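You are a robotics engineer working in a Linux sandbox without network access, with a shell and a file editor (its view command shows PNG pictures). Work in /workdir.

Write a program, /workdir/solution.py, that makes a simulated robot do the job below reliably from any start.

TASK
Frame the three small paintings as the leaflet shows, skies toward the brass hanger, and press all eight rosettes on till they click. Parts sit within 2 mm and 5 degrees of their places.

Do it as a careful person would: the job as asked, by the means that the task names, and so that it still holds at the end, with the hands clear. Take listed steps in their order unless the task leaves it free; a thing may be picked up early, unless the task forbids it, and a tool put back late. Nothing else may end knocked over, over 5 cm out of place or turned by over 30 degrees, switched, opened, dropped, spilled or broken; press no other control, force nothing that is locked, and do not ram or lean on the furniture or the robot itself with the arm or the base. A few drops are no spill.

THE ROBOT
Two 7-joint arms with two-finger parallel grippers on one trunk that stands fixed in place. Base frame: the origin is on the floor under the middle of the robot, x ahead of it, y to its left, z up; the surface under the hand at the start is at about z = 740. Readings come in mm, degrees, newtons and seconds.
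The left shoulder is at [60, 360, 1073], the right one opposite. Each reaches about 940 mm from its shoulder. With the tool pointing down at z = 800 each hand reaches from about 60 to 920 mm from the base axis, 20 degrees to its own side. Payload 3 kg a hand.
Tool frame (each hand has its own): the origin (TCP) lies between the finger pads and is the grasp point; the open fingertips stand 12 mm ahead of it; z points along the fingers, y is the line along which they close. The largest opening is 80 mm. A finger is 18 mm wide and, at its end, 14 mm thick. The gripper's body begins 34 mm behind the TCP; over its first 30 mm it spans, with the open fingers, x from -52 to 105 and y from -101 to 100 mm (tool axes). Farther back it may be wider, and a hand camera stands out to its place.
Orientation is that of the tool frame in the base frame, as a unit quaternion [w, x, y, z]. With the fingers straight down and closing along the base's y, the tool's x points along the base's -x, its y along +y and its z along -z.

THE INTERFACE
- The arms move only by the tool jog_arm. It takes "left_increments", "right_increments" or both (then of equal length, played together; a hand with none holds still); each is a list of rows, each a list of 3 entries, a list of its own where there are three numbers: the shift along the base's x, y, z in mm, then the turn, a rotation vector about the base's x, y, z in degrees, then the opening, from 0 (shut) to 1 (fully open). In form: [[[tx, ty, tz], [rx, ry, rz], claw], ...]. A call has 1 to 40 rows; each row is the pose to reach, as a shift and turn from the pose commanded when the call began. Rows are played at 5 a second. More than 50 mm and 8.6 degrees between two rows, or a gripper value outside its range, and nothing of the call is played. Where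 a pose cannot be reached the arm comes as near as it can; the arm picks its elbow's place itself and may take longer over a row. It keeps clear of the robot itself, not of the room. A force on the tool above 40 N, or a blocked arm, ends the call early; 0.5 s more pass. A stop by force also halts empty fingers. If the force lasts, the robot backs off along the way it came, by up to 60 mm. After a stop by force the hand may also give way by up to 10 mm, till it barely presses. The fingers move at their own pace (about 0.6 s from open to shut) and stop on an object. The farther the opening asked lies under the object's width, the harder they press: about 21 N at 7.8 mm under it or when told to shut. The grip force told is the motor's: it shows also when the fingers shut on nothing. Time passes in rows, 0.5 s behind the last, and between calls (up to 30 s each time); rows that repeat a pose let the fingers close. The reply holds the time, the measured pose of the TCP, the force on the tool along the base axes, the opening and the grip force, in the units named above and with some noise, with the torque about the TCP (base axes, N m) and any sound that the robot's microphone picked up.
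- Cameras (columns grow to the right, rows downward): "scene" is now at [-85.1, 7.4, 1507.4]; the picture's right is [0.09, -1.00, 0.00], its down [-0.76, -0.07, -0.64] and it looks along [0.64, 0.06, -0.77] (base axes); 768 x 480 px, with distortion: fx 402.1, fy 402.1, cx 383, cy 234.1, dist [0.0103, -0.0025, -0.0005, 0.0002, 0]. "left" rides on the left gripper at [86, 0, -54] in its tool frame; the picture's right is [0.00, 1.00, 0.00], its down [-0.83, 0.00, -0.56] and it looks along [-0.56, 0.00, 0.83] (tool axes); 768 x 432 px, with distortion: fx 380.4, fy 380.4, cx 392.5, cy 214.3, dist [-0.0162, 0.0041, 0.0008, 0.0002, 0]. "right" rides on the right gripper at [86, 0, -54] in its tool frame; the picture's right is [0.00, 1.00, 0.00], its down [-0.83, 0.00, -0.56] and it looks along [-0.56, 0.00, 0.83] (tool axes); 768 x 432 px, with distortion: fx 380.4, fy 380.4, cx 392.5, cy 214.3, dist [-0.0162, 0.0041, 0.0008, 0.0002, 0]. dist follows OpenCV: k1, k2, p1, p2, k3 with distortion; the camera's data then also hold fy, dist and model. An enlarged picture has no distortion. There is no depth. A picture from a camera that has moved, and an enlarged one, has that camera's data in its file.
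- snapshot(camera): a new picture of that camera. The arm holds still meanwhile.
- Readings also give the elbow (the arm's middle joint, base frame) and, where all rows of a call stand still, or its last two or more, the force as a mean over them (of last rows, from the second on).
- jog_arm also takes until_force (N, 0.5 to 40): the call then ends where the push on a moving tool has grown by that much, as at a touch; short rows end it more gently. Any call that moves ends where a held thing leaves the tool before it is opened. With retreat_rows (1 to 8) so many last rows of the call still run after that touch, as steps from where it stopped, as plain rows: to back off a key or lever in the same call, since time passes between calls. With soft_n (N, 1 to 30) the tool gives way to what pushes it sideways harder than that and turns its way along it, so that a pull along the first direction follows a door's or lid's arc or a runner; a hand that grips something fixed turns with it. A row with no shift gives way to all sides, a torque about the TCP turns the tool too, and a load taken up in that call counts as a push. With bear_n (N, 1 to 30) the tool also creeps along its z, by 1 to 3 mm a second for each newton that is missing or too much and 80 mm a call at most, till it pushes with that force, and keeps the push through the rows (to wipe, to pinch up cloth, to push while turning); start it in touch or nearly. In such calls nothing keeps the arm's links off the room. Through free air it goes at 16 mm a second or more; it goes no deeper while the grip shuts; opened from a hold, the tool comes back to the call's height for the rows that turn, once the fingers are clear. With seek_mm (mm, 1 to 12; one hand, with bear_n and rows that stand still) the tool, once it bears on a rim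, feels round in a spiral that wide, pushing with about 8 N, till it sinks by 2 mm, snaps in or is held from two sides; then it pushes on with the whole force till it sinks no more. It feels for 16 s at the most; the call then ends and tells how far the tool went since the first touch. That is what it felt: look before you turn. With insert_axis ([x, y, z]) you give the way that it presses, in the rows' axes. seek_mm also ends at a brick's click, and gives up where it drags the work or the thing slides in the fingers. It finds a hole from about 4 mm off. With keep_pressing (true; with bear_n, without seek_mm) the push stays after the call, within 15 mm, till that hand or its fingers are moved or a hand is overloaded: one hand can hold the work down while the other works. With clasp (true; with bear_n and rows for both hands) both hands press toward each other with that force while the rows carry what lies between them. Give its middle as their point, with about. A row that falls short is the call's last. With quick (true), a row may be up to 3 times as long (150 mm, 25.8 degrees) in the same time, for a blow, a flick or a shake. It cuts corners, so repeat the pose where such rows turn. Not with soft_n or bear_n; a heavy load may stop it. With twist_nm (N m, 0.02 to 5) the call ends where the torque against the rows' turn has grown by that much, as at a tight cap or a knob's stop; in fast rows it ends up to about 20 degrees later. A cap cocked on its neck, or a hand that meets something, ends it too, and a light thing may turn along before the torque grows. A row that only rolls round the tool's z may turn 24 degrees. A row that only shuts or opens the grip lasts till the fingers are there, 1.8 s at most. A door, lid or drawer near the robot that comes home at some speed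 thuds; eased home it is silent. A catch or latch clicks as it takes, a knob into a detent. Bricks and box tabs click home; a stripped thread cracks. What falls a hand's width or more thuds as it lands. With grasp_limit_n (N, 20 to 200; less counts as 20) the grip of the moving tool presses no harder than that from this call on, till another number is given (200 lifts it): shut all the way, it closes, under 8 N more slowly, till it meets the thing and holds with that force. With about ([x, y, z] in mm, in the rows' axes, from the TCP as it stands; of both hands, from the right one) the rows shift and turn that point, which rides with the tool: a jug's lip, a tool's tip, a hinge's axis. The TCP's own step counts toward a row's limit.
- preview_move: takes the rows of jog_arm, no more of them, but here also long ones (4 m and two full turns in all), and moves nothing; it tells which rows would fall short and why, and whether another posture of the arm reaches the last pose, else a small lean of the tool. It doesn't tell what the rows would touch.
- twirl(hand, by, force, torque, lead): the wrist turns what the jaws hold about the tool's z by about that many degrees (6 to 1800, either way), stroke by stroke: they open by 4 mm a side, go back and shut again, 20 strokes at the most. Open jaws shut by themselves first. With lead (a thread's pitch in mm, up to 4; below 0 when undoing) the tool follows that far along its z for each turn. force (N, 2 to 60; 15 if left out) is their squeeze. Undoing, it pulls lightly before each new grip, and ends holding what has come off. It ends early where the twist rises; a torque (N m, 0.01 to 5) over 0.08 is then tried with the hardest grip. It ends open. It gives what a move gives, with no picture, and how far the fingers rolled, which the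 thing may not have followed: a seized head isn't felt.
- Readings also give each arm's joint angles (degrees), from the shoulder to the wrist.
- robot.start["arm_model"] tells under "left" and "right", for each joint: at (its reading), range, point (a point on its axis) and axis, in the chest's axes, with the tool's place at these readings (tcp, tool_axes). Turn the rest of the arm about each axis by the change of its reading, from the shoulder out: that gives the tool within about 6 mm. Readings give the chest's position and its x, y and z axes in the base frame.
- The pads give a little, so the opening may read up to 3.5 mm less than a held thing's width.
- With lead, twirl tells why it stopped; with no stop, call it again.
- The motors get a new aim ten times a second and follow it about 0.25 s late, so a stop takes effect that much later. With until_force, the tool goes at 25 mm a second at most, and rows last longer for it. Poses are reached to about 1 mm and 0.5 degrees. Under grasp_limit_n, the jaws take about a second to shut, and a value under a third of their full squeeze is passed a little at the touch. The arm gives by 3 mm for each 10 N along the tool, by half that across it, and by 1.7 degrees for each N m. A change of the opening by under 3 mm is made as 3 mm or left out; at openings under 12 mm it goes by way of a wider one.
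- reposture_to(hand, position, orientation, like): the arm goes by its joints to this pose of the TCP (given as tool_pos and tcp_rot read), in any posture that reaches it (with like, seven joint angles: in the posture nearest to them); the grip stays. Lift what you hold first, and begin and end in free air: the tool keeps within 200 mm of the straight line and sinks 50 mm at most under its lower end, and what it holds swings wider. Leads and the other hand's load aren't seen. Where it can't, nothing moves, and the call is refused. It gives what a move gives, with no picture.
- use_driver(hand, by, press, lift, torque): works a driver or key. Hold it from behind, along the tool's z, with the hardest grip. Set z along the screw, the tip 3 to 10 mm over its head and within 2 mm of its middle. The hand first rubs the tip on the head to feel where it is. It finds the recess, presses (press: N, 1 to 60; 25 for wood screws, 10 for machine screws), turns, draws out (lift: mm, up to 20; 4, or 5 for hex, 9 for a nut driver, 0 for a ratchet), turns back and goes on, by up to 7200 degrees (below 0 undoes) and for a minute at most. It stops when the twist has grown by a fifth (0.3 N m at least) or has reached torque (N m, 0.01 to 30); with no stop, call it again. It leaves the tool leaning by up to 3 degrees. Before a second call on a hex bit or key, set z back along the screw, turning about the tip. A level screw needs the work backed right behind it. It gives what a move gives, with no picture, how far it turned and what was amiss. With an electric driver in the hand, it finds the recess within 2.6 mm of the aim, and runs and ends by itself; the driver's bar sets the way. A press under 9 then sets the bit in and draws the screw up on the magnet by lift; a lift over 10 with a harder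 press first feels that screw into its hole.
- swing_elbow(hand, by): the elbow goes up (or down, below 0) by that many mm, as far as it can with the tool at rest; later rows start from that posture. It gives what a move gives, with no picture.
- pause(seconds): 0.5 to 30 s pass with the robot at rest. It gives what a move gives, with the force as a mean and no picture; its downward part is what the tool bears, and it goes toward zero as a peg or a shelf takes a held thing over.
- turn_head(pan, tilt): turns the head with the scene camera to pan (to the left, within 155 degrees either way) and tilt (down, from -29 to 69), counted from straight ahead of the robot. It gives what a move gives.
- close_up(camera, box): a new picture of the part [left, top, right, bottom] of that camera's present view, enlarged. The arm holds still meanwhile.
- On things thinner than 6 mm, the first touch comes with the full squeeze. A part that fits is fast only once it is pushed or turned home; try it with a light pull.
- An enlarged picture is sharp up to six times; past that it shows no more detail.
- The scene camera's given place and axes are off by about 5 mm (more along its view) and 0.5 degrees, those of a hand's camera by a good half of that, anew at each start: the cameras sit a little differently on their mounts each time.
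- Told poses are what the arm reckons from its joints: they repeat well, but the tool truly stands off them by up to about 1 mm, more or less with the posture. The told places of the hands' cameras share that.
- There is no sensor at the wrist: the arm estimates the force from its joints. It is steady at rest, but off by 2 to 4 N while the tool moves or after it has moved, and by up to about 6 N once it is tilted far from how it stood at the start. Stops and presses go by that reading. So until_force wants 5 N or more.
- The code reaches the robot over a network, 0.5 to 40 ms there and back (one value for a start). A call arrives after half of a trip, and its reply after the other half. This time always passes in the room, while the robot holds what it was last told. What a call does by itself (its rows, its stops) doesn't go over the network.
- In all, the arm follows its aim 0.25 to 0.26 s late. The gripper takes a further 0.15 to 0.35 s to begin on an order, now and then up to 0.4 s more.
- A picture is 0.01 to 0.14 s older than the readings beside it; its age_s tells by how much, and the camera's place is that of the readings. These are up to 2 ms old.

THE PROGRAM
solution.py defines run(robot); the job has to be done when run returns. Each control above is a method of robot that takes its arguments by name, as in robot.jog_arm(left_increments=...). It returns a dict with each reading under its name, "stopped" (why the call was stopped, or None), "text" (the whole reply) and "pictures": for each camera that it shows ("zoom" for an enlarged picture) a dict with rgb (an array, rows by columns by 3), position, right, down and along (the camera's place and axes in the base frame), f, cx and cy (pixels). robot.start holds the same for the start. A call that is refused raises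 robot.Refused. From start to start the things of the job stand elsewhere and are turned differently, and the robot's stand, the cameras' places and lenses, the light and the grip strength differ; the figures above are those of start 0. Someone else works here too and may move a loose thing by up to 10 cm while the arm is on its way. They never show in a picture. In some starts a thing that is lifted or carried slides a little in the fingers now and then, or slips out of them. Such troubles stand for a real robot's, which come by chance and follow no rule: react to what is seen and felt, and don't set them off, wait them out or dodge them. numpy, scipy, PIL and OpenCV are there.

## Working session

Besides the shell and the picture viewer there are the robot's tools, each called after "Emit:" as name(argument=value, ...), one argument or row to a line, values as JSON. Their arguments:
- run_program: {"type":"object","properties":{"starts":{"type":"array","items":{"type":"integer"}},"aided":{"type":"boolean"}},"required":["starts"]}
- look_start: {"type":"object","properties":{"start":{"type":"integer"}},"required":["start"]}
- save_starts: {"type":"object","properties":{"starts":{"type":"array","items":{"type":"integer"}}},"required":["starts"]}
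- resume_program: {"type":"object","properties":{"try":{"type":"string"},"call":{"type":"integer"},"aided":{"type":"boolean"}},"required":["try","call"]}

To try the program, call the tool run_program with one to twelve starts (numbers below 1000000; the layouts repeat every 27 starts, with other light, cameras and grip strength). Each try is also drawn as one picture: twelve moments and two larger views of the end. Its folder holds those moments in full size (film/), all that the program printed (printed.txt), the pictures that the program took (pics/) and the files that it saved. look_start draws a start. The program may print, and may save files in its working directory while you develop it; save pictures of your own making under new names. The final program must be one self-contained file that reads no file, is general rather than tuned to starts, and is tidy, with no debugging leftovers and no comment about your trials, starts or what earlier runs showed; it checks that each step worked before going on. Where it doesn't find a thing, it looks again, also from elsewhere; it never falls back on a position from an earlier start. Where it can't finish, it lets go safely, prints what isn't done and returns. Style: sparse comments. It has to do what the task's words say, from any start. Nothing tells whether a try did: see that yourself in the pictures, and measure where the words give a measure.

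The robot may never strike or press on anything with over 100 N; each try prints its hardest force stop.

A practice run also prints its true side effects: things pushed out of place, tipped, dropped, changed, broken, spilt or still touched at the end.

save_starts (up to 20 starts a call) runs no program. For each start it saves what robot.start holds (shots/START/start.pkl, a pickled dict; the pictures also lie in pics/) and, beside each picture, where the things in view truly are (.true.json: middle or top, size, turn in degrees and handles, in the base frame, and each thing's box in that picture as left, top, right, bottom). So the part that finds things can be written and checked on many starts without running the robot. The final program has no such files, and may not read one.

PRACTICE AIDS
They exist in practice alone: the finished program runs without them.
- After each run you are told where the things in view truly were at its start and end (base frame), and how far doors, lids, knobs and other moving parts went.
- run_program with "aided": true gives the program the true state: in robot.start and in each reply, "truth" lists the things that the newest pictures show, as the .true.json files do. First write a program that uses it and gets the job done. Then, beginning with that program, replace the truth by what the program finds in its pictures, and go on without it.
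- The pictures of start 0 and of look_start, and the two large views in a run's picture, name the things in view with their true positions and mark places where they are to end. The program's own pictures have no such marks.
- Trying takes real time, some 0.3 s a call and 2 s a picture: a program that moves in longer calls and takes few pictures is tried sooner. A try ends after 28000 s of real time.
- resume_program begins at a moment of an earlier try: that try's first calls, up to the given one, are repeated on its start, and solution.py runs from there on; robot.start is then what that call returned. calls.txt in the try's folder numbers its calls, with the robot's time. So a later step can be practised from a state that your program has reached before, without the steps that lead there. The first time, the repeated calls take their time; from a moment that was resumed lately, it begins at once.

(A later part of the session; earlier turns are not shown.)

```bash
cd /workdir && cat src/b_vision.py
```

```text
# ---------------------------------------------------------------- vision

class View:
    """An undistorted picture with its camera; error is the camera's mounting error."""

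    def __init__(self, picture, error=SAME):
        axes = np.array([picture[key] for key in ("right", "down", "along")]).T
        self.told = frame(picture["position"], turn_of(axes))
        self.pose = self.told @ error
        self.lens = np.array([[picture["f"], 0, picture["cx"]], [0, picture["f"], picture["cy"]], [0, 0, 1]])
        rgb = np.asarray(picture["rgb"], np.float32)
        self.size = rgb.shape[1::-1]
        if picture.get("dist") is not None:
            maps = cv2.initUndistortRectifyMap(self.lens, np.array(picture["dist"], float), None,
                                               self.lens, self.size, cv2.CV_32FC1)
            rgb = cv2.remap(rgb, *maps, cv2.INTER_CUBIC, borderMode=cv2.BORDER_REPLICATE)
        self.rgb = rgb.clip(0, 255)

    @property
    def eye(self):
        return self.pose[:3, 3]

    def project(self, points, pose=SAME):
        rays = apply(inv(self.pose) @ pose, points) @ self.lens.T
        return rays[..., :2] / np.maximum(rays[..., 2:], 1)

    def shows(self, pixels, border=4):
        return ((pixels > border) & (pixels < np.subtract(self.size, border + 1))).all(-1)

    def colours(self, points):
        """Log brightness and two log colour ratios at a grid of points."""
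        pixels = self.project(points).astype(np.float32)
        rgb = cv2.remap(cv2.blur(self.rgb, (3, 3)), pixels, None, cv2.INTER_LINEAR)
        r, g, b = np.moveaxis(np.log(rgb + 10), -1, 0)
        return np.stack([(r + g + b) / 3, r - g, g - b], -1), rgb.max(-1) > 0

    @cached_property
    def tones(self):
        return cv2.GaussianBlur(np.log(self.rgb + 25), (0, 0), 0.7)

    @cached_property
    def edge_distance(self):
        """For each of 12 directions, every pixel's distance to an edge that runs that way."""
        tones = cv2.GaussianBlur(self.tones, (0, 0), 0.7)
        dx, dy = (cv2.Sobel(tones, cv2.CV_32F, *order) / 8 for order in ((1, 0), (0, 1)))
        xx, xy, yy = (dx * dx).sum(2), (dx * dy).sum(2), (dy * dy).sum(2)
        angle, strength = np.arctan2(2 * xy, xx - yy) / 2, np.sqrt(xx + yy)
        strength *= 100 / max(np.median(strength), 0.003)
        dx, dy = ((strength * part(angle)).clip(-30000, 30000).astype(np.int16) for part in (np.cos, np.sin))
        edges = cv2.Canny(dx, dy, 220, 350, L2gradient=True) > 0
        return np.array([
            cv2.distanceTransform(np.uint8(~edges | (np.cos(2 * angle - k * np.pi / 6) < 0.8)), cv2.DIST_L2, 3)
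            for k in range(12)])

    def edge_offsets(self, pixels, normals, width):
        """Offset along each normal to the nearest clear edge, and how clear it is."""
        steps = np.arange(-2 * width - 2, 2 * width + 2.1, 0.5)
        spots = pixels[:, None] + steps[:, None] * normals[:, None]
        along = (normals @ [[0, 1], [-1, 0]])[:, None]
        profile = sum(cv2.remap(self.tones, np.float32(spots + k * along), None, cv2.INTER_CUBIC)
                      for k in (-1.5, 0, 1.5)) / 3
        slope, steps = norm(profile[:, 2:] - profile[:, :-2], axis=2), steps[2:-2]
        before, here, after = slope[:, :-2], slope[:, 1:-1], slope[:, 2:]
        merit = (here > before) * (here >= after) * np.minimum(here, 0.1) * np.exp(-0.5 * (steps / width) ** 2)
        pick = np.arange(len(pixels)), merit.argmax(1)
        a, b, c = before[pick], here[pick], after[pick]
        offsets = steps[pick[1]] + 0.25 * np.clip((a - c) / np.minimum(a - 2 * b + c, -1e-6), -1, 1)
        return offsets, (merit[pick] > 0.008) * np.minimum(b / 0.06, 1)


def visible_edges(view, group, pose, blockers):
    """Edge points and directions of a group, in its own frame, that the view can show."""
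    eye = apply(inv(pose), view.eye)
    points, along = [], []
    for shape, place in group:
        edges = shape.outline(apply(inv(place), eye))
        points.append(apply(place, edges[:, :3]))
        along.append(edges[:, 3:] @ place[:3, :3].T)
    points, along = np.vstack(points), np.vstack(along)
    ray = points - eye
    seen = view.shows(view.project(points, pose), 6) & (norm(np.cross(ray, along), axis=1) > 0.2 * norm(ray, axis=1))
    for shape, place in [*group, *((b.shape, inv(pose) @ b.pose) for b in blockers)]:
        seen[seen] = ~shape.hides(apply(inv(place), points[seen]), apply(inv(place), eye))
    return points[seen], along[seen]


def linearise(view, points, along, pose, change):
    """Pixels and normals of edge points, and how a change of pose moves them along the normals."""
    def at(spots, change):
        return view.project(spots, pose @ frame(change[:3], change[3:]))
    pixels = at(points, change)
    normals = (at(points + 0.1 * along, change) - pixels) @ [[0, 1], [-1, 0]]
    normals /= norm(normals, axis=1)[:, None] + 1e-9
    rates = [((at(points, change + 0.01 * axis) - pixels) * normals).sum(1) / 0.01 for axis in np.eye(6)]
    bins = np.round(np.arctan2(normals[:, 1], normals[:, 0]) * 12 / np.pi).astype(int) % 12
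    return pixels, normals, np.array(rates).T, bins


def search(view, points, along, pose, spread, count=2000):
    """The change of pose within the spread that lays the most edge points on edges."""
    random = np.random.default_rng(0)
    keep = random.permutation(len(points))[:260]
    points = points[keep]
    _, _, rates, bins = linearise(view, points, along[keep], pose, np.zeros(6))
    stiffness = (rates * spread).T @ (rates * spread) / len(points)
    tolerance = 2.0
    while np.sqrt(1 + 2 * np.linalg.eigvalsh(stiffness) / tolerance ** 2).prod() > count / 8:
        tolerance *= 1.2
    camera = view.lens @ (inv(view.pose) @ pose)[:3]
    tries = random.uniform(-1, 1, (count, 6))
    for tolerance in np.geomspace(1.5 * tolerance, 2, 3 + int(2 * np.log2(tolerance / 2))):
        changes = tries * spread
        rays = np.float32(camera[:, :3] @ Rotation.from_rotvec(changes[:, 3:], degrees=True).as_matrix())
        rays = rays @ np.float32(points.T) + np.float32(changes[:, :3] @ camera[:, :3].T + camera[:, 3])[..., None]
        u, v = (np.int32(rays[:, k] / rays[:, 2] + 0.5).clip(0, view.size[k] - 1) for k in (0, 1))
        merit = np.maximum(0, 1 - view.edge_distance[bins, v, u] / tolerance).mean(1)
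        best = tries[np.argsort(0.01 * (tries ** 2).sum(1) - merit)[:count // 12]]
        scatter = np.linalg.cholesky(inv(stiffness / (0.2 * tolerance) ** 2 + 16 * np.eye(6)))
        tries = np.repeat(best, 8, 0)
        tries = np.vstack([best, (tries + random.normal(size=tries.shape) @ scatter.T).clip(-1, 1)])
    return best[0] * spread


def locate(view, group, pose, spread, blockers=()):
    """Fit a group of shapes to the picture, within a spread of shifts and turns about a pose.

    Returns the pose and the share of the group's edges that the picture bears out.
    """
    spread = np.array(spread, float)
    points, along = visible_edges(view, group, pose, blockers)
    if len(points) < 15:
        return pose, 0.0
    change = search(view, points, along, pose, spread)
    points, along = visible_edges(view, group, pose @ frame(change[:3], change[3:]), blockers)
    if len(points) < 15:
        return pose, 0.0
    for width in (3, 2, 2, 1.5, 1.2, 1.2):
        pixels, normals, rates, bins = linearise(view, points, along, pose, change)
        offsets, clearness = view.edge_offsets(pixels, normals, width)
        step = np.zeros(6)
        for _ in range(4):
            weights = clearness / (1 + ((offsets - rates @ step) / (0.5 * width)) ** 2) * min(1, 150 / len(points))
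            step = np.linalg.solve(rates.T * weights @ rates + np.diag(1 / spread ** 2),
                                   rates.T * weights @ offsets - change / spread ** 2)
        change = change + step
    u, v = np.clip(pixels + 0.5, 0, np.subtract(view.size, 1)).astype(int).T
    return pose @ frame(change[:3], change[3:]), np.mean(view.edge_distance[bins, v, u] < 1.5)


def locate_one(view, thing, spread, blockers=(), pivot=(0, 0, 0)):
    """locate() for a single thing, whose turns go about a pivot in its own frame."""
    pivot = frame(pivot)
    pose, support = locate(view, [Thing(thing.shape, inv(pivot))], thing.pose @ pivot, spread, blockers)
    return pose @ inv(pivot), support


def locate_fallen(view, part, blockers):
    """Fits of a part about its middle, one for each way in which it may have come to rest."""
    kind, pivot = part.shape, (0, 0, part.shape.size[2] / 2)
    if kind is ROSETTE:
        spread = (12, 12, 12, 14, 18, 19)
        rests = [SAME] + [flat(yaw=yaw) @ frame(turn=(lean, 0, 0))
                          for lean in (30, 87, 145) for yaw in range(0, 360, 40)]
    elif kind in RAILS:
        spread = (20, 12, 12, 16, 6, 6)
        rests = [frame(turn=(0, slope, 0)) @ frame(turn=(roll, 0, 0))
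                 for slope in (0, 8, -8) for roll in (0, 57, -57, 90, -90, 180)]
    else:
        spread = (13, 13, 8, 9, 9, 12)
        rests = [frame(turn=(x, y, 0)) for x in (0, 18, -18) for y in (0, 15, -15)]
    start = flat(*middle(part), heading(part))
    return [locate_one(view, Thing(kind, start @ rest @ inv(frame(pivot))), spread, blockers, pivot)
            for rest in rests]


def share_shown(view, part, blockers):
    shown, whole = (len(visible_edges(view, [part], SAME, them)[0]) for them in (blockers, ()))
    return shown / max(whole, 1)


def candidates(view, blockers, starts, plausible):
    """The best few distinct fits about some guesses. Support counts less where much is hidden."""
    fits = [(support, Thing(start.shape, pose)) for start in starts
            for pose, support in locate_fallen(view, start, blockers) if support > 0.45]
    fits = [(support * share_shown(view, part, blockers) ** 0.5, part) for support, part in fits if plausible(part)]
    best = []
    for support, part in sorted(fits, key=lambda fit: -fit[0]):
        if support > 0.45 and all(norm(middle(part) - middle(other)) > 4 or lean_of(inv(other.pose) @ part.pose) > 6
                                  for other in best):
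            best.append(part)
    return [settle(part, view.eye) for part in best[:5]]


def borne_out(part, looks):
    """The support for a fit over several (view, blockers) looks, and the part as the clearest one shows it."""
    kind = part.shape
    spread = (4, 4, 4, 5, 5, 19) if kind is ROSETTE else (2, 2, 2, 1.5, 1.5, 1.5)
    poses, supports = zip(*(locate_one(view, part, spread, blockers, (0, 0, kind.size[2] / 2))
                            for view, blockers in looks))
    shares = np.array([share_shown(view, part, blockers) + 1e-6 for view, blockers in looks])
    clearest = np.argmax(supports * shares ** 0.5)
    return (np.average(supports, weights=shares) * shares.max() ** 0.5,
            settle(Thing(kind, poses[clearest]), looks[clearest][0].eye))


def is_brass(view, point):
    _, green, blue = np.log(view.rgb[::8, ::8] + 10).T
    return np.median(view.colours(point + patch(6, 6, 0))[0][..., 2]) > np.median(green - blue) + 0.3


def along_ray(eye, point, z):
    """The shift that takes a point to a height without changing where an eye sees it."""
    return frame((point - eye) * (z - point[2]) / (point[2] - eye[2]))


def level(pose, z=TABLE):
    return flat(pose[0, 3], pose[1, 3], z, yaw_of(pose))


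def settle(part, eye):
    """A measured part, put right on the table where it nearly touches it."""
    if lowest(part) < TABLE + 4:
        part = Thing(part.shape, along_ray(eye, middle(part), middle(part)[2] + TABLE - lowest(part)) @ part.pose)
    if foot_height(part) < TABLE + 4.5:
        part = Thing(part.shape, level(part.pose))
    return part


def relocate(view, part, reach, blockers):
    """Fit a part whose way of lying is known."""
    turn = 19 if part.shape is ROSETTE else 0.4 * reach
    spread = (reach, reach, 0.3, 0.2, 0.2, turn) if lies_flat(part) else (6, 5, 5, 5, 5, turn)
    pose, support = locate_one(view, part, spread, blockers, (0, 0, part.shape.size[2] / 2))
    return Thing(part.shape, pose), support


def sky_first(view, part):
    """A fitted painting, turned round if its colours show the sky at the other end."""
    (front, front_shown), (back, back_shown) = (view.colours(apply(part.pose @ flat(yaw=yaw), patch((18, 36), 22, 9)))
                                                for yaw in (0, 180))
    expected = (part.shape.bands[-1] - part.shape.bands[0])[1:]
    seen = np.median(front - back, (0, 1))[1:]
    backward = np.all(front_shown & back_shown) and seen @ expected < -0.3 * expected @ expected
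    return part._replace(pose=part.pose @ flat(yaw=180 * backward))


def turned_like(seat, part):
    """A rosette's seat takes any turn."""
    return seat @ flat(yaw=yaw_of(inv(seat) @ part.pose)) if part.shape is ROSETTE else seat


def rim_miss(seat, part):
    """By how much the corners of a part's foot are off those of its seat."""
    rim = corners(box(0.38 * part.shape.size[0], part.shape.size[1] / 2, 0))
    return apply(inv(turned_like(seat, part)) @ part.pose, rim) - rim


def calibrate(sightings, board, board_spread, camera_spread):
    """The board's pose and a camera's mounting error that best explain (view, board pose) fits."""
    marks = np.array([(x, y, z) for x, y in PINS for z in (9, 22)])
    spread = np.concatenate([board_spread, camera_spread])

    def unpack(x):
        return board @ flat(x[0], x[1], 0, x[2]), frame(x[3:6], x[6:])

    def misfit(x):
        pose, error = unpack(x)
        misses = [view.project(marks, view.pose @ inv(view.told @ error) @ pose) - view.project(marks, seen)
                  for view, seen in sightings]
        return np.concatenate([np.ravel(misses), x / spread])

    return unpack(least_squares(misfit, np.zeros(9)).x)


class TopView:
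    """The table seen from above, as colours relative to the bare table."""

    CELL = 4.0
    XS, YS = np.arange(252, 1040, CELL), np.arange(-651, 790, CELL)
    HEIGHT = TABLE + 7
    WEIGHTS = np.float32([0.2, 1.3, 0.8])

    def __init__(self, view):
        self.view = view
        grid = np.stack(np.broadcast_arrays(self.XS[:, None], self.YS, self.HEIGHT), -1)
        colours, shown = view.colours(grid)
        colours -= np.median(colours[shown & (np.abs(grid[..., 1]) < 400)], axis=0)
        strange = ~shown | (norm(colours[..., 1:], axis=2) > 0.1)
        self.table = shown & (strange.mean(0) < 0.8) & (strange.mean(1) < 0.8)[:, None]
        colours[~self.table] = 0
        colours[..., 0] -= cv2.medianBlur(np.uint8((colours[..., 0] * 50 + 128).clip(0, 255)), 41) / 50 - 2.56
        self.seen = np.float32(colours * self.table[..., None])
        self.colours = self.seen.copy()

    def silhouette(self, things, margin):
        mask = np.zeros(self.table.shape, np.uint8)
        for shape, pose in things:
            for solid in shape.solids:
                rays = apply(pose, corners(solid + [[-margin], [margin]] * np.array([1, 1, 0]))) - self.view.eye
                spots = self.view.eye + rays * (self.HEIGHT - self.view.eye[2]) / rays[:, 2:]
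                cells = (spots[:, 1::-1] - (self.YS[0], self.XS[0])) / self.CELL
                cv2.fillConvexPoly(mask, cv2.convexHull(np.int32(cells.round())), 1)
        return mask > 0

    def blank(self, things, margin):
        self.colours[self.silhouette(things, margin)] = 0

    def changes(self, before):
        """A copy that shows only what has come since an earlier top view."""
        changed = norm(cv2.blur(self.seen - before.seen, (3, 3)) * self.WEIGHTS, axis=2) > 0.06
        news = copy(self)
        news.colours = self.seen * changed[..., None]
        return news

    def matches(self, size, bands, yaws, count):
        """The poses where a rectangle of colour bands on bare table fits best, with their merit."""
        colours = self.colours * self.WEIGHTS
        energy = (colours ** 2).sum(2)
        reach = int((norm(size[:2]) / 2 + 16) / self.CELL)
        x, y = np.mgrid[-reach:reach + 1, -reach:reach + 1] * self.CELL
        best, best_yaw = np.zeros(energy.shape), np.zeros(energy.shape)
        for yaw in yaws:
            u, v = np.tensordot(flat(yaw=-yaw)[:2, :2], [x, y], 1)
            outside = np.maximum(np.abs(u) - size[0] / 2, np.abs(v) - size[1] / 2)
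            band = np.int32((u / size[0] + 0.5) * len(bands)).clip(0, len(bands) - 1)
            pattern = np.float32(np.array(bands)[band] * self.WEIGHTS * np.clip(1 - outside / 4, 0, 1)[..., None])
            own = (pattern ** 2).sum()
            shared = sum(cv2.filter2D(colours[..., k], -1, pattern[..., k]) for k in range(3))
            there = cv2.filter2D(energy, -1, np.float32(outside < 11))
            merit = shared / np.sqrt(own * np.maximum(there, 0.3 * own))
            best_yaw[merit > best] = yaw
            best = np.maximum(best, merit)
        peaks = np.argwhere((best == maximum_filter(best, 5)) & (best > 0.4))
        peaks = sorted(peaks, key=lambda cell: -best[tuple(cell)])[:count]
        return [(flat(self.XS[i], self.YS[j], TABLE, best_yaw[i, j]), best[i, j]) for i, j in peaks]

    def hints(self, kind, count):
        step = 36 if kind is ROSETTE else round(1100 / kind.size[0])
        return self.matches(kind.size, kind.bands, range(0, kind.period, step), count)


def footprint(thing, margin=0.0):
    spots = apply(thing.pose, corners(thing.shape.bulk + [[-margin], [margin]]))
    return cv2.convexHull(np.float32(spots[:, :2]))


def overlap(a, b, margin):
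    return cv2.intersectConvexConvex(footprint(a, margin), footprint(b))[0] > 0


def find_parts(top, wanted):
    """The loose parts that a top view shows clearly; wanted tells how many there are of each kind."""
    parts = []
    for kind in (LONG_RAIL, SHORT_RAIL, HILL, MOOR, FIELD, ROSETTE):
        found = []
        for pose, merit in top.hints(kind, 30) if wanted[kind] else ():
            if len(found) == wanted[kind] or any(overlap(Thing(kind, pose), other, -4) for other in parts + found):
                continue
            if kind is not ROSETTE and merit > 0.5:
                pose, merit = locate_one(top.view, Thing(kind, pose), (14, 8, 0.3, 0.1, 0.1, 1100 / kind.size[0]))
            if merit > 0.7:
                found.append(Thing(kind, level(pose)))
        top.blank([Thing(Shape(kind.bulk), part.pose) for part in found], 3)
        parts += found
    return parts


def read_leaflet(view, leaflet):
    """The paintings from left to right, as the leaflet's view from above shows them."""
    across, up = np.meshgrid(np.linspace(-8, 8, 9), np.linspace(47, 60, 9))
    grounds = [view.colours(apply(leaflet, on_leaflet(middle + across, up)))[0].mean((0, 1))
               for middle in (-91, -126.3, -161.6)]
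    return max(itertools.permutations(PAINTINGS),
               key=lambda order: sum(kind.bands[0, 1:] @ seen[1:] for kind, seen in zip(order, grounds)))


def hanger_turn(view, board):
    """The turn that makes the board's x axis point to its brass hanger."""
    tab = patch((70, 82), 7, 4)
    far, near = (view.colours(apply(board @ flat(yaw=yaw), tab))[0][..., 2].mean() for yaw in (0, 180))
    return 180 * (near > far + 0.1)


def stitch(tiles, focal=950):
    """One wide picture from enlarged pictures that share a camera pose."""
    spans = np.array([[(np.array(corner) - (t["cx"], t["cy"])) * focal / t["f"]
                       for corner in ((0, 0), t["rgb"].shape[1::-1])] for t in tiles])
    low, high = spans[:, 0].min(0), spans[:, 1].max(0)
    size = tuple(int(n) for n in high - low)
    total, weight = 0, 1e-6
    for tile, span in zip(tiles, spans):
        warp = np.c_[np.eye(2) * focal / tile["f"], span[0] - low]
        fade = cv2.distanceTransform(np.pad(np.ones(np.subtract(tile["rgb"].shape[:2], 2), np.uint8), 1),
                                     cv2.DIST_L1, 3) ** 3
        fade = cv2.warpAffine(fade, warp, size)[..., None]
        total = total + fade * cv2.warpAffine(np.float32(tile["rgb"]), warp, size, flags=cv2.INTER_CUBIC)
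        weight = weight + fade
    return dict(tiles[0], rgb=total / weight, f=focal, cx=-low[0], cy=-low[1])
```

Emit:
run_program(
  starts=[41,42,43,44,45,46,47,48],
  aided=true,
)

```text
start 41: the program ran to its end; ended at 931 s after 581 calls; force stops 0; side effects: none; picture: runs/035_start41/film.png
truly, at the start (base frame, mm): small hill painting middle [360.0, -91.0, 744.0], turned 176.0 degrees; small field painting middle [666.0, -88.0, 744.0], turned 100.0 degrees; small moor painting middle [522.0, -85.0, 744.0], turned -105.0 degrees; long frame rail middle [460.0, 257.0, 749.0], turned -86.0 degrees; long frame rail middle [590.0, 485.0, 749.0], turned -82.0 degrees; short frame rail middle [728.0, 329.0, 749.0], turned -5.0 degrees; short frame rail middle [766.0, 396.0, 749.0], turned -3.0 degrees; short frame rail middle [772.0, 601.0, 749.0], turned 15.0 degrees; short frame rail middle [875.0, 480.0, 749.0], turned 1.0 degrees; brass rosette middle [548.0, 64.0, 747.0], turned 97.0 degrees; brass rosette middle [645.0, -342.0, 747.0], turned 152.0 degrees; brass rosette middle [702.0, -165.0, 747.0], turned -175.0 degrees; brass rosette middle [605.0, -168.0, 747.0], turned -156.0 degrees; brass rosette middle [774.0, -362.0, 747.0], turned -11.0 degrees; brass rosette middle [651.0, -217.0, 747.0], turned 64.0 degrees; brass rosette middle [700.0, -302.0, 747.0], turned 87.0 degrees
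truly, at the end (base frame, mm): small hill painting middle [660.0, 205.0, 750.0], turned -90.0 degrees; small field painting middle [660.0, 130.0, 750.0], turned -90.0 degrees; small moor painting middle [660.0, 55.0, 750.0], turned -90.0 degrees; long frame rail middle [710.0, 130.0, 758.0], turned -90.0 degrees; long frame rail middle [610.0, 130.0, 758.0], turned -90.0 degrees; short frame rail middle [660.0, 92.0, 758.0], turned 0.0 degrees; short frame rail middle [660.0, 17.0, 758.0], turned 0.0 degrees; short frame rail middle [660.0, 167.0, 758.0], turned 0.0 degrees; short frame rail middle [660.0, 243.0, 758.0], turned 0.0 degrees; brass rosette middle [710.0, 243.0, 774.0], turned 127.0 degrees; brass rosette middle [610.0, 93.0, 774.0], turned 145.0 degrees; brass rosette middle [710.0, 93.0, 774.0], turned -127.0 degrees; brass rosette middle [710.0, 168.0, 774.0], turned -162.0 degrees; brass rosette middle [710.0, 18.0, 774.0], turned -23.0 degrees; brass rosette middle [610.0, 18.0, 774.0], turned 51.0 degrees; brass rosette middle [610.0, 168.0, 774.0], turned 108.0 degrees
231 the short rail slipped out of the fingers
The frame is assembled.

start 42: the program ran to its end; ended at 1095 s after 668 calls; force stops 0; side effects: none; picture: runs/035_start42/film.png
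truly, at the start (base frame, mm): small hill painting middle [593.0, -186.0, 744.0], turned 133.0 degrees; small field painting middle [700.0, -444.0, 744.0], turned 43.0 degrees; small moor painting middle [870.0, -235.0, 744.0], turned -132.0 degrees; long frame rail middle [432.0, 337.0, 749.0], turned 77.0 degrees; long frame rail middle [600.0, 385.0, 749.0], turned -86.0 degrees; short frame rail middle [544.0, -1.0, 749.0], turned -84.0 degrees; short frame rail middle [802.0, 198.0, 749.0], turned -82.0 degrees; short frame rail middle [827.0, 340.0, 749.0], turned 8.0 degrees; short frame rail middle [852.0, 533.0, 749.0], turned 68.0 degrees; brass rosette middle [719.0, -256.0, 747.0], turned -176.0 degrees; brass rosette middle [720.0, -132.0, 747.0], turned 84.0 degrees; brass rosette middle [645.0, -102.0, 747.0], turned -30.0 degrees; brass rosette middle [747.0, -197.0, 747.0], turned 80.0 degrees; brass rosette middle [821.0, 47.0, 747.0], turned -7.0 degrees; brass rosette middle [649.0, -278.0, 747.0], turned -162.0 degrees; brass rosette middle [459.0, -184.0, 747.0], turned 118.0 degrees
truly, at the end (base frame, mm): small hill painting middle [660.0, 155.0, 750.0], turned -90.0 degrees; small field painting middle [660.0, 80.0, 750.0], turned -90.0 degrees; small moor painting middle [660.0, 5.0, 750.0], turned -90.0 degrees; long frame rail middle [610.0, 80.0, 758.0], turned 90.0 degrees; long frame rail middle [710.0, 80.0, 758.0], turned -90.0 degrees; short frame rail middle [660.0, -33.0, 758.0], turned 0.0 degrees; short frame rail middle [660.0, 192.0, 758.0], turned 0.0 degrees; short frame rail middle [660.0, 42.0, 758.0], turned 0.0 degrees; short frame rail middle [661.0, 117.0, 758.0], turned 180.0 degrees; brass rosette middle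 [610.0, 43.0, 774.0], turned -145.0 degrees; brass rosette middle [610.0, 118.0, 774.0], turned 108.0 degrees; brass rosette middle [710.0, 192.0, 774.0], turned -21.0 degrees; brass rosette middle [710.0, 42.0, 774.0], turned 52.0 degrees; brass rosette middle [710.0, 117.0, 774.0], turned 20.0 degrees; brass rosette middle [710.0, -33.0, 774.0], turned -161.0 degrees; brass rosette middle [610.0, -32.0, 774.0], turned 115.0 degrees
66 the hill painting is not where it was
159 the moor painting slipped out of the fingers
The frame is assembled.

start 43: the program ran to its end; ended at 837 s after 540 calls; force stops 0; side effects: none; picture: runs/035_start43/film.png
truly, at the start (base frame, mm): small hill painting middle [475.0, 60.0, 744.0], turned 39.0 degrees; small field painting middle [755.0, -141.0, 744.0], turned -116.0 degrees; small moor painting middle [505.0, -158.0, 744.0], turned -35.0 degrees; long frame rail middle [477.0, 296.0, 749.0], turned 122.0 degrees; long frame rail middle [613.0, 385.0, 749.0], turned -89.0 degrees; short frame rail middle [746.0, 276.0, 749.0], turned -5.0 degrees; short frame rail middle [788.0, 347.0, 749.0], turned 175.0 degrees; short frame rail middle [816.0, 425.0, 749.0], turned 3.0 degrees; short frame rail middle [698.0, 554.0, 749.0], turned -100.0 degrees; brass rosette middle [861.0, -376.0, 747.0], turned 38.0 degrees; brass rosette middle [615.0, -316.0, 747.0], turned -20.0 degrees; brass rosette middle [395.0, -129.0, 747.0], turned -110.0 degrees; brass rosette middle [545.0, -412.0, 747.0], turned 154.0 degrees; brass rosette middle [819.0, -47.0, 747.0], turned -19.0 degrees; brass rosette middle [848.0, -252.0, 747.0], turned -124.0 degrees; brass rosette middle [580.0, -109.0, 747.0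], turned 175.0 degrees
truly, at the end (base frame, mm): small hill painting middle [661.0, 155.0, 750.0], turned -90.0 degrees; small field painting middle [660.0, 79.0, 750.0], turned -90.0 degrees; small moor painting middle [660.0, 5.0, 750.0], turned -90.0 degrees; long frame rail middle [711.0, 80.0, 758.0], turned 90.0 degrees; long frame rail middle [611.0, 80.0, 758.0], turned -90.0 degrees; short frame rail middle [660.0, 42.0, 758.0], turned 0.0 degrees; short frame rail middle [661.0, -33.0, 758.0], turned 180.0 degrees; short frame rail middle [661.0, 192.0, 758.0], turned 0.0 degrees; short frame rail middle [660.0, 117.0, 758.0], turned 0.0 degrees; brass rosette middle [710.0, -33.0, 774.0], turned 12.0 degrees; brass rosette middle [610.0, 42.0, 774.0], turned -3.0 degrees; brass rosette middle [610.0, 192.0, 774.0], turned -53.0 degrees; brass rosette middle [610.0, 117.0, 774.0], turned 179.0 degrees; brass rosette middle [710.0, 117.0, 774.0], turned -43.0 degrees; brass rosette middle [710.0, 42.0, 774.0], turned -115.0 degrees; brass rosette middle [710.0, 192.0, 774.0], turned -160.0 degrees
The frame is assembled.

start 44: the program ran to its end; ended at 1164 s after 697 calls; force stops 0; side effects: none; picture: runs/035_start44/film.png
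truly, at the start (base frame, mm): small hill painting middle [501.0, -44.0, 744.0], turned -31.0 degrees; small field painting middle [570.0, -432.0, 744.0], turned 100.0 degrees; small moor painting middle [466.0, -229.0, 744.0], turned -65.0 degrees; long frame rail middle [591.0, 417.0, 749.0], turned 95.0 degrees; long frame rail middle [482.0, 274.0, 749.0], turned -79.0 degrees; short frame rail middle [792.0, 238.0, 749.0], turned 6.0 degrees; short frame rail middle [797.0, 327.0, 749.0], turned 172.0 degrees; short frame rail middle [784.0, 489.0, 749.0], turned 160.0 degrees; short frame rail middle [724.0, 399.0, 749.0], turned -5.0 degrees; brass rosette middle [559.0, 43.0, 747.0], turned -108.0 degrees; brass rosette middle [664.0, -189.0, 747.0], turned -102.0 degrees; brass rosette middle [698.0, -266.0, 747.0], turned 158.0 degrees; brass rosette middle [575.0, -245.0, 747.0], turned -110.0 degrees; brass rosette middle [684.0, -341.0, 747.0], turned 160.0 degrees; brass rosette middle [691.0, -142.0, 747.0], turned -120.0 degrees; brass rosette middle [892.0, -308.0, 747.0], turned 42.0 degrees
truly, at the end (base frame, mm): small hill painting middle [660.0, 106.0, 750.0], turned -90.0 degrees; small field painting middle [661.0, 31.0, 750.0], turned -90.0 degrees; small moor painting middle [660.0, -45.0, 750.0], turned -90.0 degrees; long frame rail middle [710.0, 30.0, 758.0], turned 90.0 degrees; long frame rail middle [610.0, 31.0, 758.0], turned -90.0 degrees; short frame rail middle [660.0, -7.0, 758.0], turned 0.0 degrees; short frame rail middle [660.0, 68.0, 758.0], turned 180.0 degrees; short frame rail middle [660.0, 143.0, 758.0], turned 180.0 degrees; short frame rail middle [660.0, -82.0, 758.0], turned 0.0 degrees; brass rosette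 middle [710.0, 143.0, 774.0], turned -124.0 degrees; brass rosette middle [610.0, -82.0, 774.0], turned -90.0 degrees; brass rosette middle [710.0, -7.0, 774.0], turned 162.0 degrees; brass rosette middle [710.0, -82.0, 774.0], turned -127.0 degrees; brass rosette middle [610.0, 68.0, 774.0], turned 179.0 degrees; brass rosette middle [610.0, 143.0, 774.0], turned 162.0 degrees; brass rosette middle [710.0, 68.0, 774.0], turned 19.0 degrees
35 the moor painting is not where it was
349 the short rail slipped out of the fingers
571 the rosette slipped out of the fingers
The frame is assembled.

start 45: the program ran to its end; ended at 899 s after 579 calls; force stops 0; side effects: none; picture: runs/035_start45/film.png
truly, at the start (base frame, mm): small hill painting middle [747.0, -395.0, 744.0], turned -71.0 degrees; small field painting middle [583.0, -385.0, 744.0], turned 122.0 degrees; small moor painting middle [463.0, -28.0, 744.0], turned -76.0 degrees; long frame rail middle [534.0, 449.0, 749.0], turned 99.0 degrees; long frame rail middle [762.0, 589.0, 749.0], turned 172.0 degrees; short frame rail middle [683.0, 250.0, 749.0], turned 6.0 degrees; short frame rail middle [727.0, 335.0, 749.0], turned 8.0 degrees; short frame rail middle [748.0, 404.0, 749.0], turned -3.0 degrees; short frame rail middle [715.0, 517.0, 749.0], turned -1.0 degrees; brass rosette middle [663.0, -281.0, 747.0], turned 177.0 degrees; brass rosette middle [445.0, -107.0, 747.0], turned -71.0 degrees; brass rosette middle [752.0, -278.0, 747.0], turned -17.0 degrees; brass rosette middle [618.0, -268.0, 747.0], turned -75.0 degrees; brass rosette middle [682.0, -156.0, 747.0], turned 59.0 degrees; brass rosette middle [764.0, -228.0, 747.0], turned -18.0 degrees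; brass rosette middle [561.0, -184.0, 747.0], turned 93.0 degrees
truly, at the end (base frame, mm): small hill painting middle [660.0, 156.0, 750.0], turned -90.0 degrees; small field painting middle [660.0, 81.0, 750.0], turned -90.0 degrees; small moor painting middle [660.0, 6.0, 750.0], turned -90.0 degrees; long frame rail middle [610.0, 81.0, 758.0], turned 90.0 degrees; long frame rail middle [710.0, 81.0, 758.0], turned 90.0 degrees; short frame rail middle [659.0, 193.0, 758.0], turned 0.0 degrees; short frame rail middle [660.0, 119.0, 758.0], turned 0.0 degrees; short frame rail middle [660.0, 43.0, 758.0], turned 0.0 degrees; short frame rail middle [661.0, -31.0, 758.0], turned 0.0 degrees; brass rosette middle [610.0, 118.0, 774.0], turned -143.0 degrees; brass rosette middle [710.0, 193.0, 774.0], turned -55.0 degrees; brass rosette middle [710.0, 43.0, 774.0], turned -19.0 degrees; brass rosette middle [710.0, 118.0, 774.0], turned -52.0 degrees; brass rosette middle [611.0, -32.0, 774.0], turned 56.0 degrees; brass rosette middle [610.0, 43.0, 774.0], turned -3.0 degrees; brass rosette middle [711.0, -32.0, 774.0], turned 90.0 degrees
The frame is assembled.

start 46: the program ran to its end; ended at 932 s after 615 calls; force stops 0; side effects: none; picture: runs/035_start46/film.png
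truly, at the start (base frame, mm): small hill painting middle [627.0, -222.0, 744.0], turned 175.0 degrees; small field painting middle [721.0, -188.0, 744.0], turned 23.0 degrees; small moor painting middle [590.0, -325.0, 744.0], turned 93.0 degrees; long frame rail middle [518.0, 139.0, 749.0], turned -85.0 degrees; long frame rail middle [596.0, 384.0, 749.0], turned -84.0 degrees; short frame rail middle [730.0, 199.0, 749.0], turned 11.0 degrees; short frame rail middle [782.0, 489.0, 749.0], turned -25.0 degrees; short frame rail middle [853.0, 268.0, 749.0], turned -6.0 degrees; short frame rail middle [872.0, 379.0, 749.0], turned 13.0 degrees; brass rosette middle [791.0, 49.0, 747.0], turned -11.0 degrees; brass rosette middle [689.0, -372.0, 747.0], turned 67.0 degrees; brass rosette middle [391.0, -342.0, 747.0], turned 129.0 degrees; brass rosette middle [754.0, -293.0, 747.0], turned 123.0 degrees; brass rosette middle [560.0, -81.0, 747.0], turned -58.0 degrees; brass rosette middle [794.0, -114.0, 747.0], turned 60.0 degrees; brass rosette middle [500.0, -133.0, 747.0], turned -44.0 degrees
truly, at the end (base frame, mm): small hill painting middle [659.0, 104.0, 750.0], turned -90.0 degrees; small field painting middle [660.0, 29.0, 750.0], turned -90.0 degrees; small moor painting middle [660.0, -46.0, 750.0], turned -90.0 degrees; long frame rail middle [610.0, 29.0, 758.0], turned -90.0 degrees; long frame rail middle [710.0, 30.0, 758.0], turned -90.0 degrees; short frame rail middle [660.0, -8.0, 758.0], turned 0.0 degrees; short frame rail middle [660.0, -83.0, 758.0], turned 0.0 degrees; short frame rail middle [660.0, 67.0, 758.0], turned 0.0 degrees; short frame rail middle [659.0, 142.0, 758.0], turned 0.0 degrees; brass rosette middle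 [610.0, -83.0, 774.0], turned 178.0 degrees; brass rosette middle [710.0, -8.0, 774.0], turned 87.0 degrees; brass rosette middle [610.0, -8.0, 774.0], turned 126.0 degrees; brass rosette middle [610.0, 67.0, 774.0], turned 144.0 degrees; brass rosette middle [709.0, 142.0, 774.0], turned -16.0 degrees; brass rosette middle [710.0, 67.0, 774.0], turned 54.0 degrees; brass rosette middle [609.0, 142.0, 774.0], turned -21.0 degrees
The frame is assembled.

start 47: the program ran to its end; ended at 914 s after 574 calls; force stops 0; side effects: none; picture: runs/035_start47/film.png
truly, at the start (base frame, mm): small hill painting middle [651.0, -127.0, 744.0], turned 172.0 degrees; small field painting middle [595.0, -330.0, 744.0], turned -123.0 degrees; small moor painting middle [592.0, -18.0, 744.0], turned -86.0 degrees; long frame rail middle [554.0, 533.0, 749.0], turned -89.0 degrees; long frame rail middle [622.0, 541.0, 749.0], turned -90.0 degrees; short frame rail middle [765.0, 631.0, 749.0], turned 18.0 degrees; short frame rail middle [807.0, 363.0, 749.0], turned 93.0 degrees; short frame rail middle [369.0, 435.0, 749.0], turned -103.0 degrees; short frame rail middle [835.0, 512.0, 749.0], turned -20.0 degrees; brass rosette middle [561.0, 74.0, 747.0], turned 23.0 degrees; brass rosette middle [788.0, -302.0, 747.0], turned -164.0 degrees; brass rosette middle [672.0, -8.0, 747.0], turned -43.0 degrees; brass rosette middle [639.0, -225.0, 747.0], turned -79.0 degrees; brass rosette middle [428.0, 153.0, 747.0], turned -87.0 degrees; brass rosette middle [787.0, -207.0, 747.0], turned -116.0 degrees; brass rosette middle [784.0, -146.0, 747.0], turned 108.0 degrees
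truly, at the end (base frame, mm): small hill painting middle [659.0, 256.0, 750.0], turned -90.0 degrees; small field painting middle [659.0, 180.0, 750.0], turned -90.0 degrees; small moor painting middle [659.0, 105.0, 750.0], turned -90.0 degrees; long frame rail middle [609.0, 180.0, 758.0], turned -90.0 degrees; long frame rail middle [709.0, 180.0, 758.0], turned -90.0 degrees; short frame rail middle [659.0, 143.0, 758.0], turned 0.0 degrees; short frame rail middle [659.0, 293.0, 758.0], turned -180.0 degrees; short frame rail middle [660.0, 67.0, 758.0], turned 0.0 degrees; short frame rail middle [659.0, 218.0, 758.0], turned 0.0 degrees; brass rosette middle [709.0, 293.0, 774.0], turned 20.0 degrees; brass rosette middle [610.0, 68.0, 774.0], turned -141.0 degrees; brass rosette middle [610.0, 218.0, 774.0], turned -15.0 degrees; brass rosette middle [710.0, 143.0, 774.0], turned -51.0 degrees; brass rosette middle [609.0, 293.0, 774.0], turned -90.0 degrees; brass rosette middle [610.0, 143.0, 774.0], turned -109.0 degrees; brass rosette middle [710.0, 68.0, 774.0], turned 127.0 degrees
200 the short rail slipped out of the fingers
The frame is assembled.

start 48: the program ran to its end; ended at 932 s after 613 calls; force stops 0; side effects: none; picture: runs/035_start48/film.png
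truly, at the start (base frame, mm): small hill painting middle [502.0, 115.0, 744.0], turned -35.0 degrees; small field painting middle [595.0, -269.0, 744.0], turned 8.0 degrees; small moor painting middle [640.0, -139.0, 744.0], turned 105.0 degrees; long frame rail middle [563.0, 339.0, 749.0], turned -113.0 degrees; long frame rail middle [859.0, 404.0, 749.0], turned 177.0 degrees; short frame rail middle [732.0, 282.0, 749.0], turned 171.0 degrees; short frame rail middle [734.0, 348.0, 749.0], turned -3.0 degrees; short frame rail middle [818.0, 541.0, 749.0], turned 4.0 degrees; short frame rail middle [901.0, 473.0, 749.0], turned -8.0 degrees; brass rosette middle [588.0, 143.0, 747.0], turned 113.0 degrees; brass rosette middle [627.0, -439.0, 747.0], turned 154.0 degrees; brass rosette middle [609.0, 28.0, 747.0], turned 51.0 degrees; brass rosette middle [812.0, -378.0, 747.0], turned -94.0 degrees; brass rosette middle [834.0, -59.0, 747.0], turned -150.0 degrees; brass rosette middle [666.0, -354.0, 747.0], turned 123.0 degrees; brass rosette middle [827.0, -167.0, 747.0], turned -12.0 degrees
truly, at the end (base frame, mm): small hill painting middle [710.0, 154.0, 750.0], turned -90.0 degrees; small field painting middle [709.0, 79.0, 750.0], turned -90.0 degrees; small moor painting middle [710.0, 4.0, 750.0], turned -90.0 degrees; long frame rail middle [759.0, 79.0, 758.0], turned -90.0 degrees; long frame rail middle [660.0, 79.0, 758.0], turned 90.0 degrees; short frame rail middle [709.0, -33.0, 758.0], turned -180.0 degrees; short frame rail middle [709.0, 42.0, 758.0], turned 0.0 degrees; short frame rail middle [709.0, 117.0, 758.0], turned 0.0 degrees; short frame rail middle [709.0, 192.0, 758.0], turned 0.0 degrees; brass rosette middle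 [659.0, 192.0, 774.0], turned 126.0 degrees; brass rosette middle [660.0, -33.0, 774.0], turned 159.0 degrees; brass rosette middle [759.0, 192.0, 774.0], turned 57.0 degrees; brass rosette middle [660.0, 42.0, 774.0], turned -89.0 degrees; brass rosette middle [760.0, 42.0, 774.0], turned -143.0 degrees; brass rosette middle [760.0, -33.0, 774.0], turned 121.0 degrees; brass rosette middle [659.0, 117.0, 774.0], turned 3.0 degrees
36 the moor painting is not where it was
The frame is assembled.
```

View /workdir/runs/035_start44/film.png

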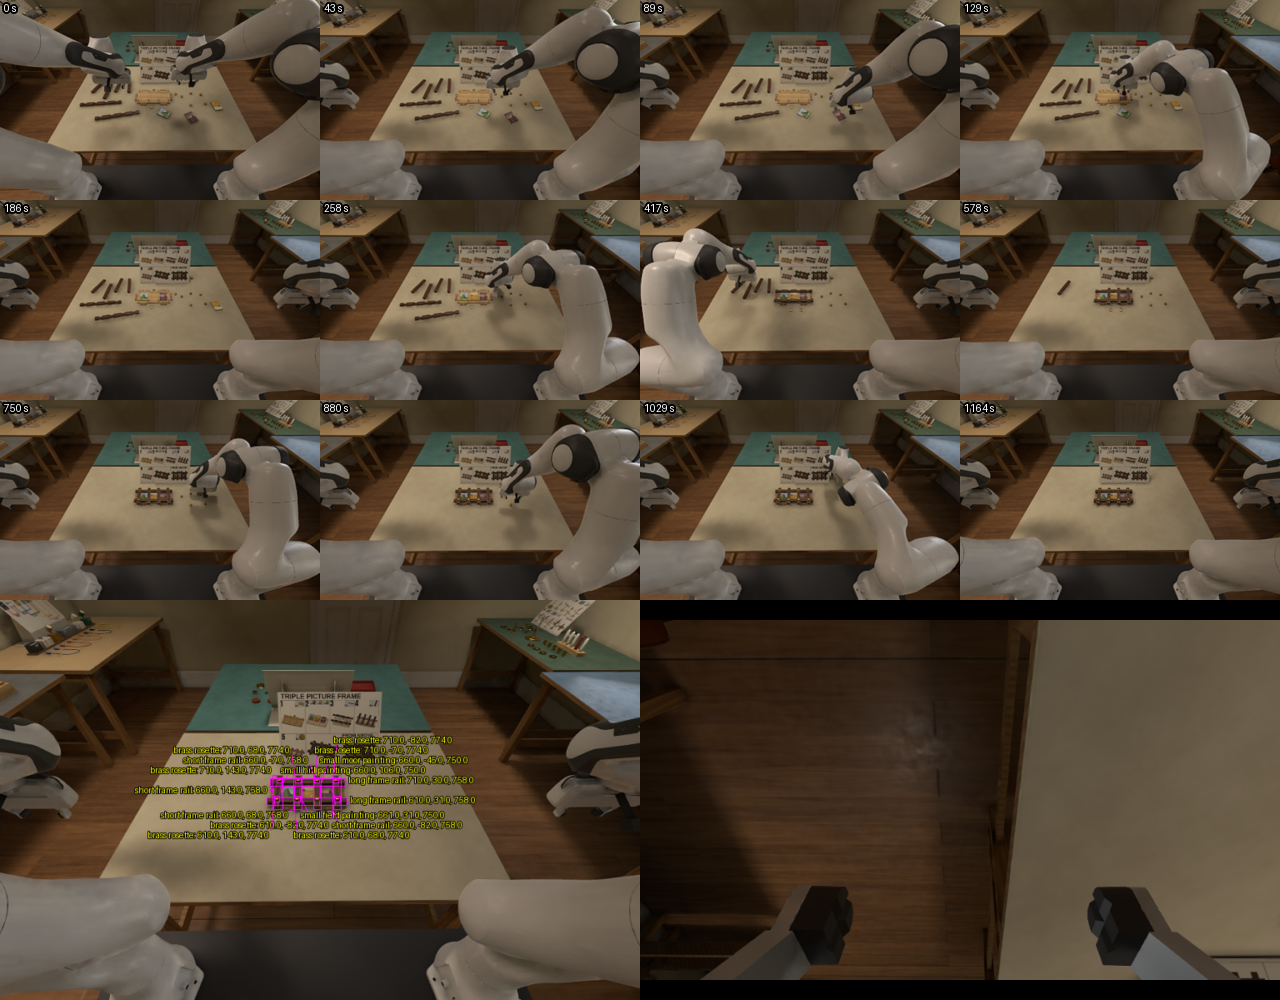

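```bash
cd /workdir && cat dev/st.py && python3 dev/st.py 035; cp -r src tmp/src_035
```

```text
import sys,glob,re,collections,numpy as np
Q=collections.defaultdict(list); D=collections.defaultdict(list)
for f in sorted(sum([glob.glob(f'/workdir/runs/{p}_*/log.txt') for p in sys.argv[1:]],[])):
    t=open(f).read()
    print(f.split('/')[-2],'snaps',t.count('heard: snap'),'U28',t.count("'until_force': 28"),'aside',len(re.findall(r'^approach.*ASIDE',t,re.M)),'drag',len(re.findall(r'^approach.*DRAG',t,re.M)),'sights',t.count('\nsight'),'heard',set(re.findall(r'heard: ([a-z ,]+)',t)), t.strip().split('\n')[-1])
    for m in re.finditer(r'fit\d+ (\w+) ([a-z ]+) q ([\d.]+) d \[([^\]]*)\]',t):
        k=(m[1],m[2].split()[-1] if 'painting' in m[2] else m[2]); Q[k].append(float(m[3])); D[k].append(np.fromstring(m[4],sep=' '))
np.set_printoptions(precision=2,suppress=True,linewidth=200)
for k in sorted(Q):
    q=np.array(Q[k]); 
    print('%-14s %-11s n%4d'%(*k,len(q)),np.percentile(q[q>0],[0,3,10,50,90]), np.percentile(np.abs(D[k]),100,axis=0) if k[0] in('check','looks_seated') else '')
035_start41 snaps 8 U28 8 aside 0 drag 0 sights 50 heard {'snap'} END 1399s calls 581
035_start42 snaps 8 U28 7 aside 4 drag 0 sights 44 heard {'snap'} END 1560s calls 668
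035_start43 snaps 8 U28 8 aside 0 drag 0 sights 44 heard {'snap'} END 1191s calls 540
035_start44 snaps 8 U28 7 aside 3 drag 1 sights 44 heard {'snap'} END 1613s calls 697
035_start45 snaps 8 U28 7 aside 2 drag 0 sights 45 heard {'snap'} END 1291s calls 579
035_start46 snaps 8 U28 8 aside 2 drag 0 sights 55 heard {'snap'} END 1333s calls 615
035_start47 snaps 8 U28 8 aside 1 drag 0 sights 42 heard {'snap'} END 1342s calls 574
035_start48 snaps 8 U28 8 aside 1 drag 0 sights 55 heard {'snap'} END 1438s calls 613
approach       long rail   n  16 [0.92 0.92 0.93 0.95 0.96] 
approach       painting    n  31 [0.17 0.21 0.76 0.93 0.97] 
approach       rosette     n  72 [0.7  0.74 0.76 0.85 0.91] 
approach       short rail  n  38 [0.94 0.94 0.95 0.97 0.99] 
calibrate_hand board       n  48 [0.85 0.86 0.87 0.9  0.92] 
calibrate_head board       n   8 [0.82 0.82 0.83 0.86 0.87] 
find_board     board       n  32 [0.28 0.29 0.32 0.85 0.88] 
find_leaflet   leaflet     n  96 [0.22 0.29 0.32 0.59 0.95] 
inspect        long rail   n  18 [0.86 0.87 0.88 0.93 0.94] 
inspect        painting    n  35 [0.8  0.8  0.87 0.92 0.97] 
inspect        rosette     n 101 [0.66 0.67 0.75 0.84 0.91] 
inspect        short rail  n  58 [0.71 0.74 0.87 0.98 1.  ] 
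looks_seated   long rail   n  16 [0.83 0.83 0.85 0.88 0.92] [0.42 0.52 0.67 0.5  0.15 0.27]
looks_seated   painting    n  24 [0.72 0.76 0.79 0.86 0.92] [0.89 0.69 0.92 0.29 0.56 0.75]
looks_seated   short rail  n  32 [0.8  0.84 0.87 0.92 0.94] [1.27 0.37 0.77 0.51 0.69 0.45]
measure_board  board       n 451 [0.56 0.64 0.72 0.83 0.89] 
measure_load   long rail   n  71 [0.32 0.4  0.86 0.91 0.95] 
measure_load   painting    n 133 [0.09 0.28 0.6  0.85 0.93] 
measure_load   rosette     n 419 [0.09 0.19 0.49 0.72 0.8 ] 
measure_load   short rail  n 137 [0.3  0.53 0.8  0.91 0.96] 
```

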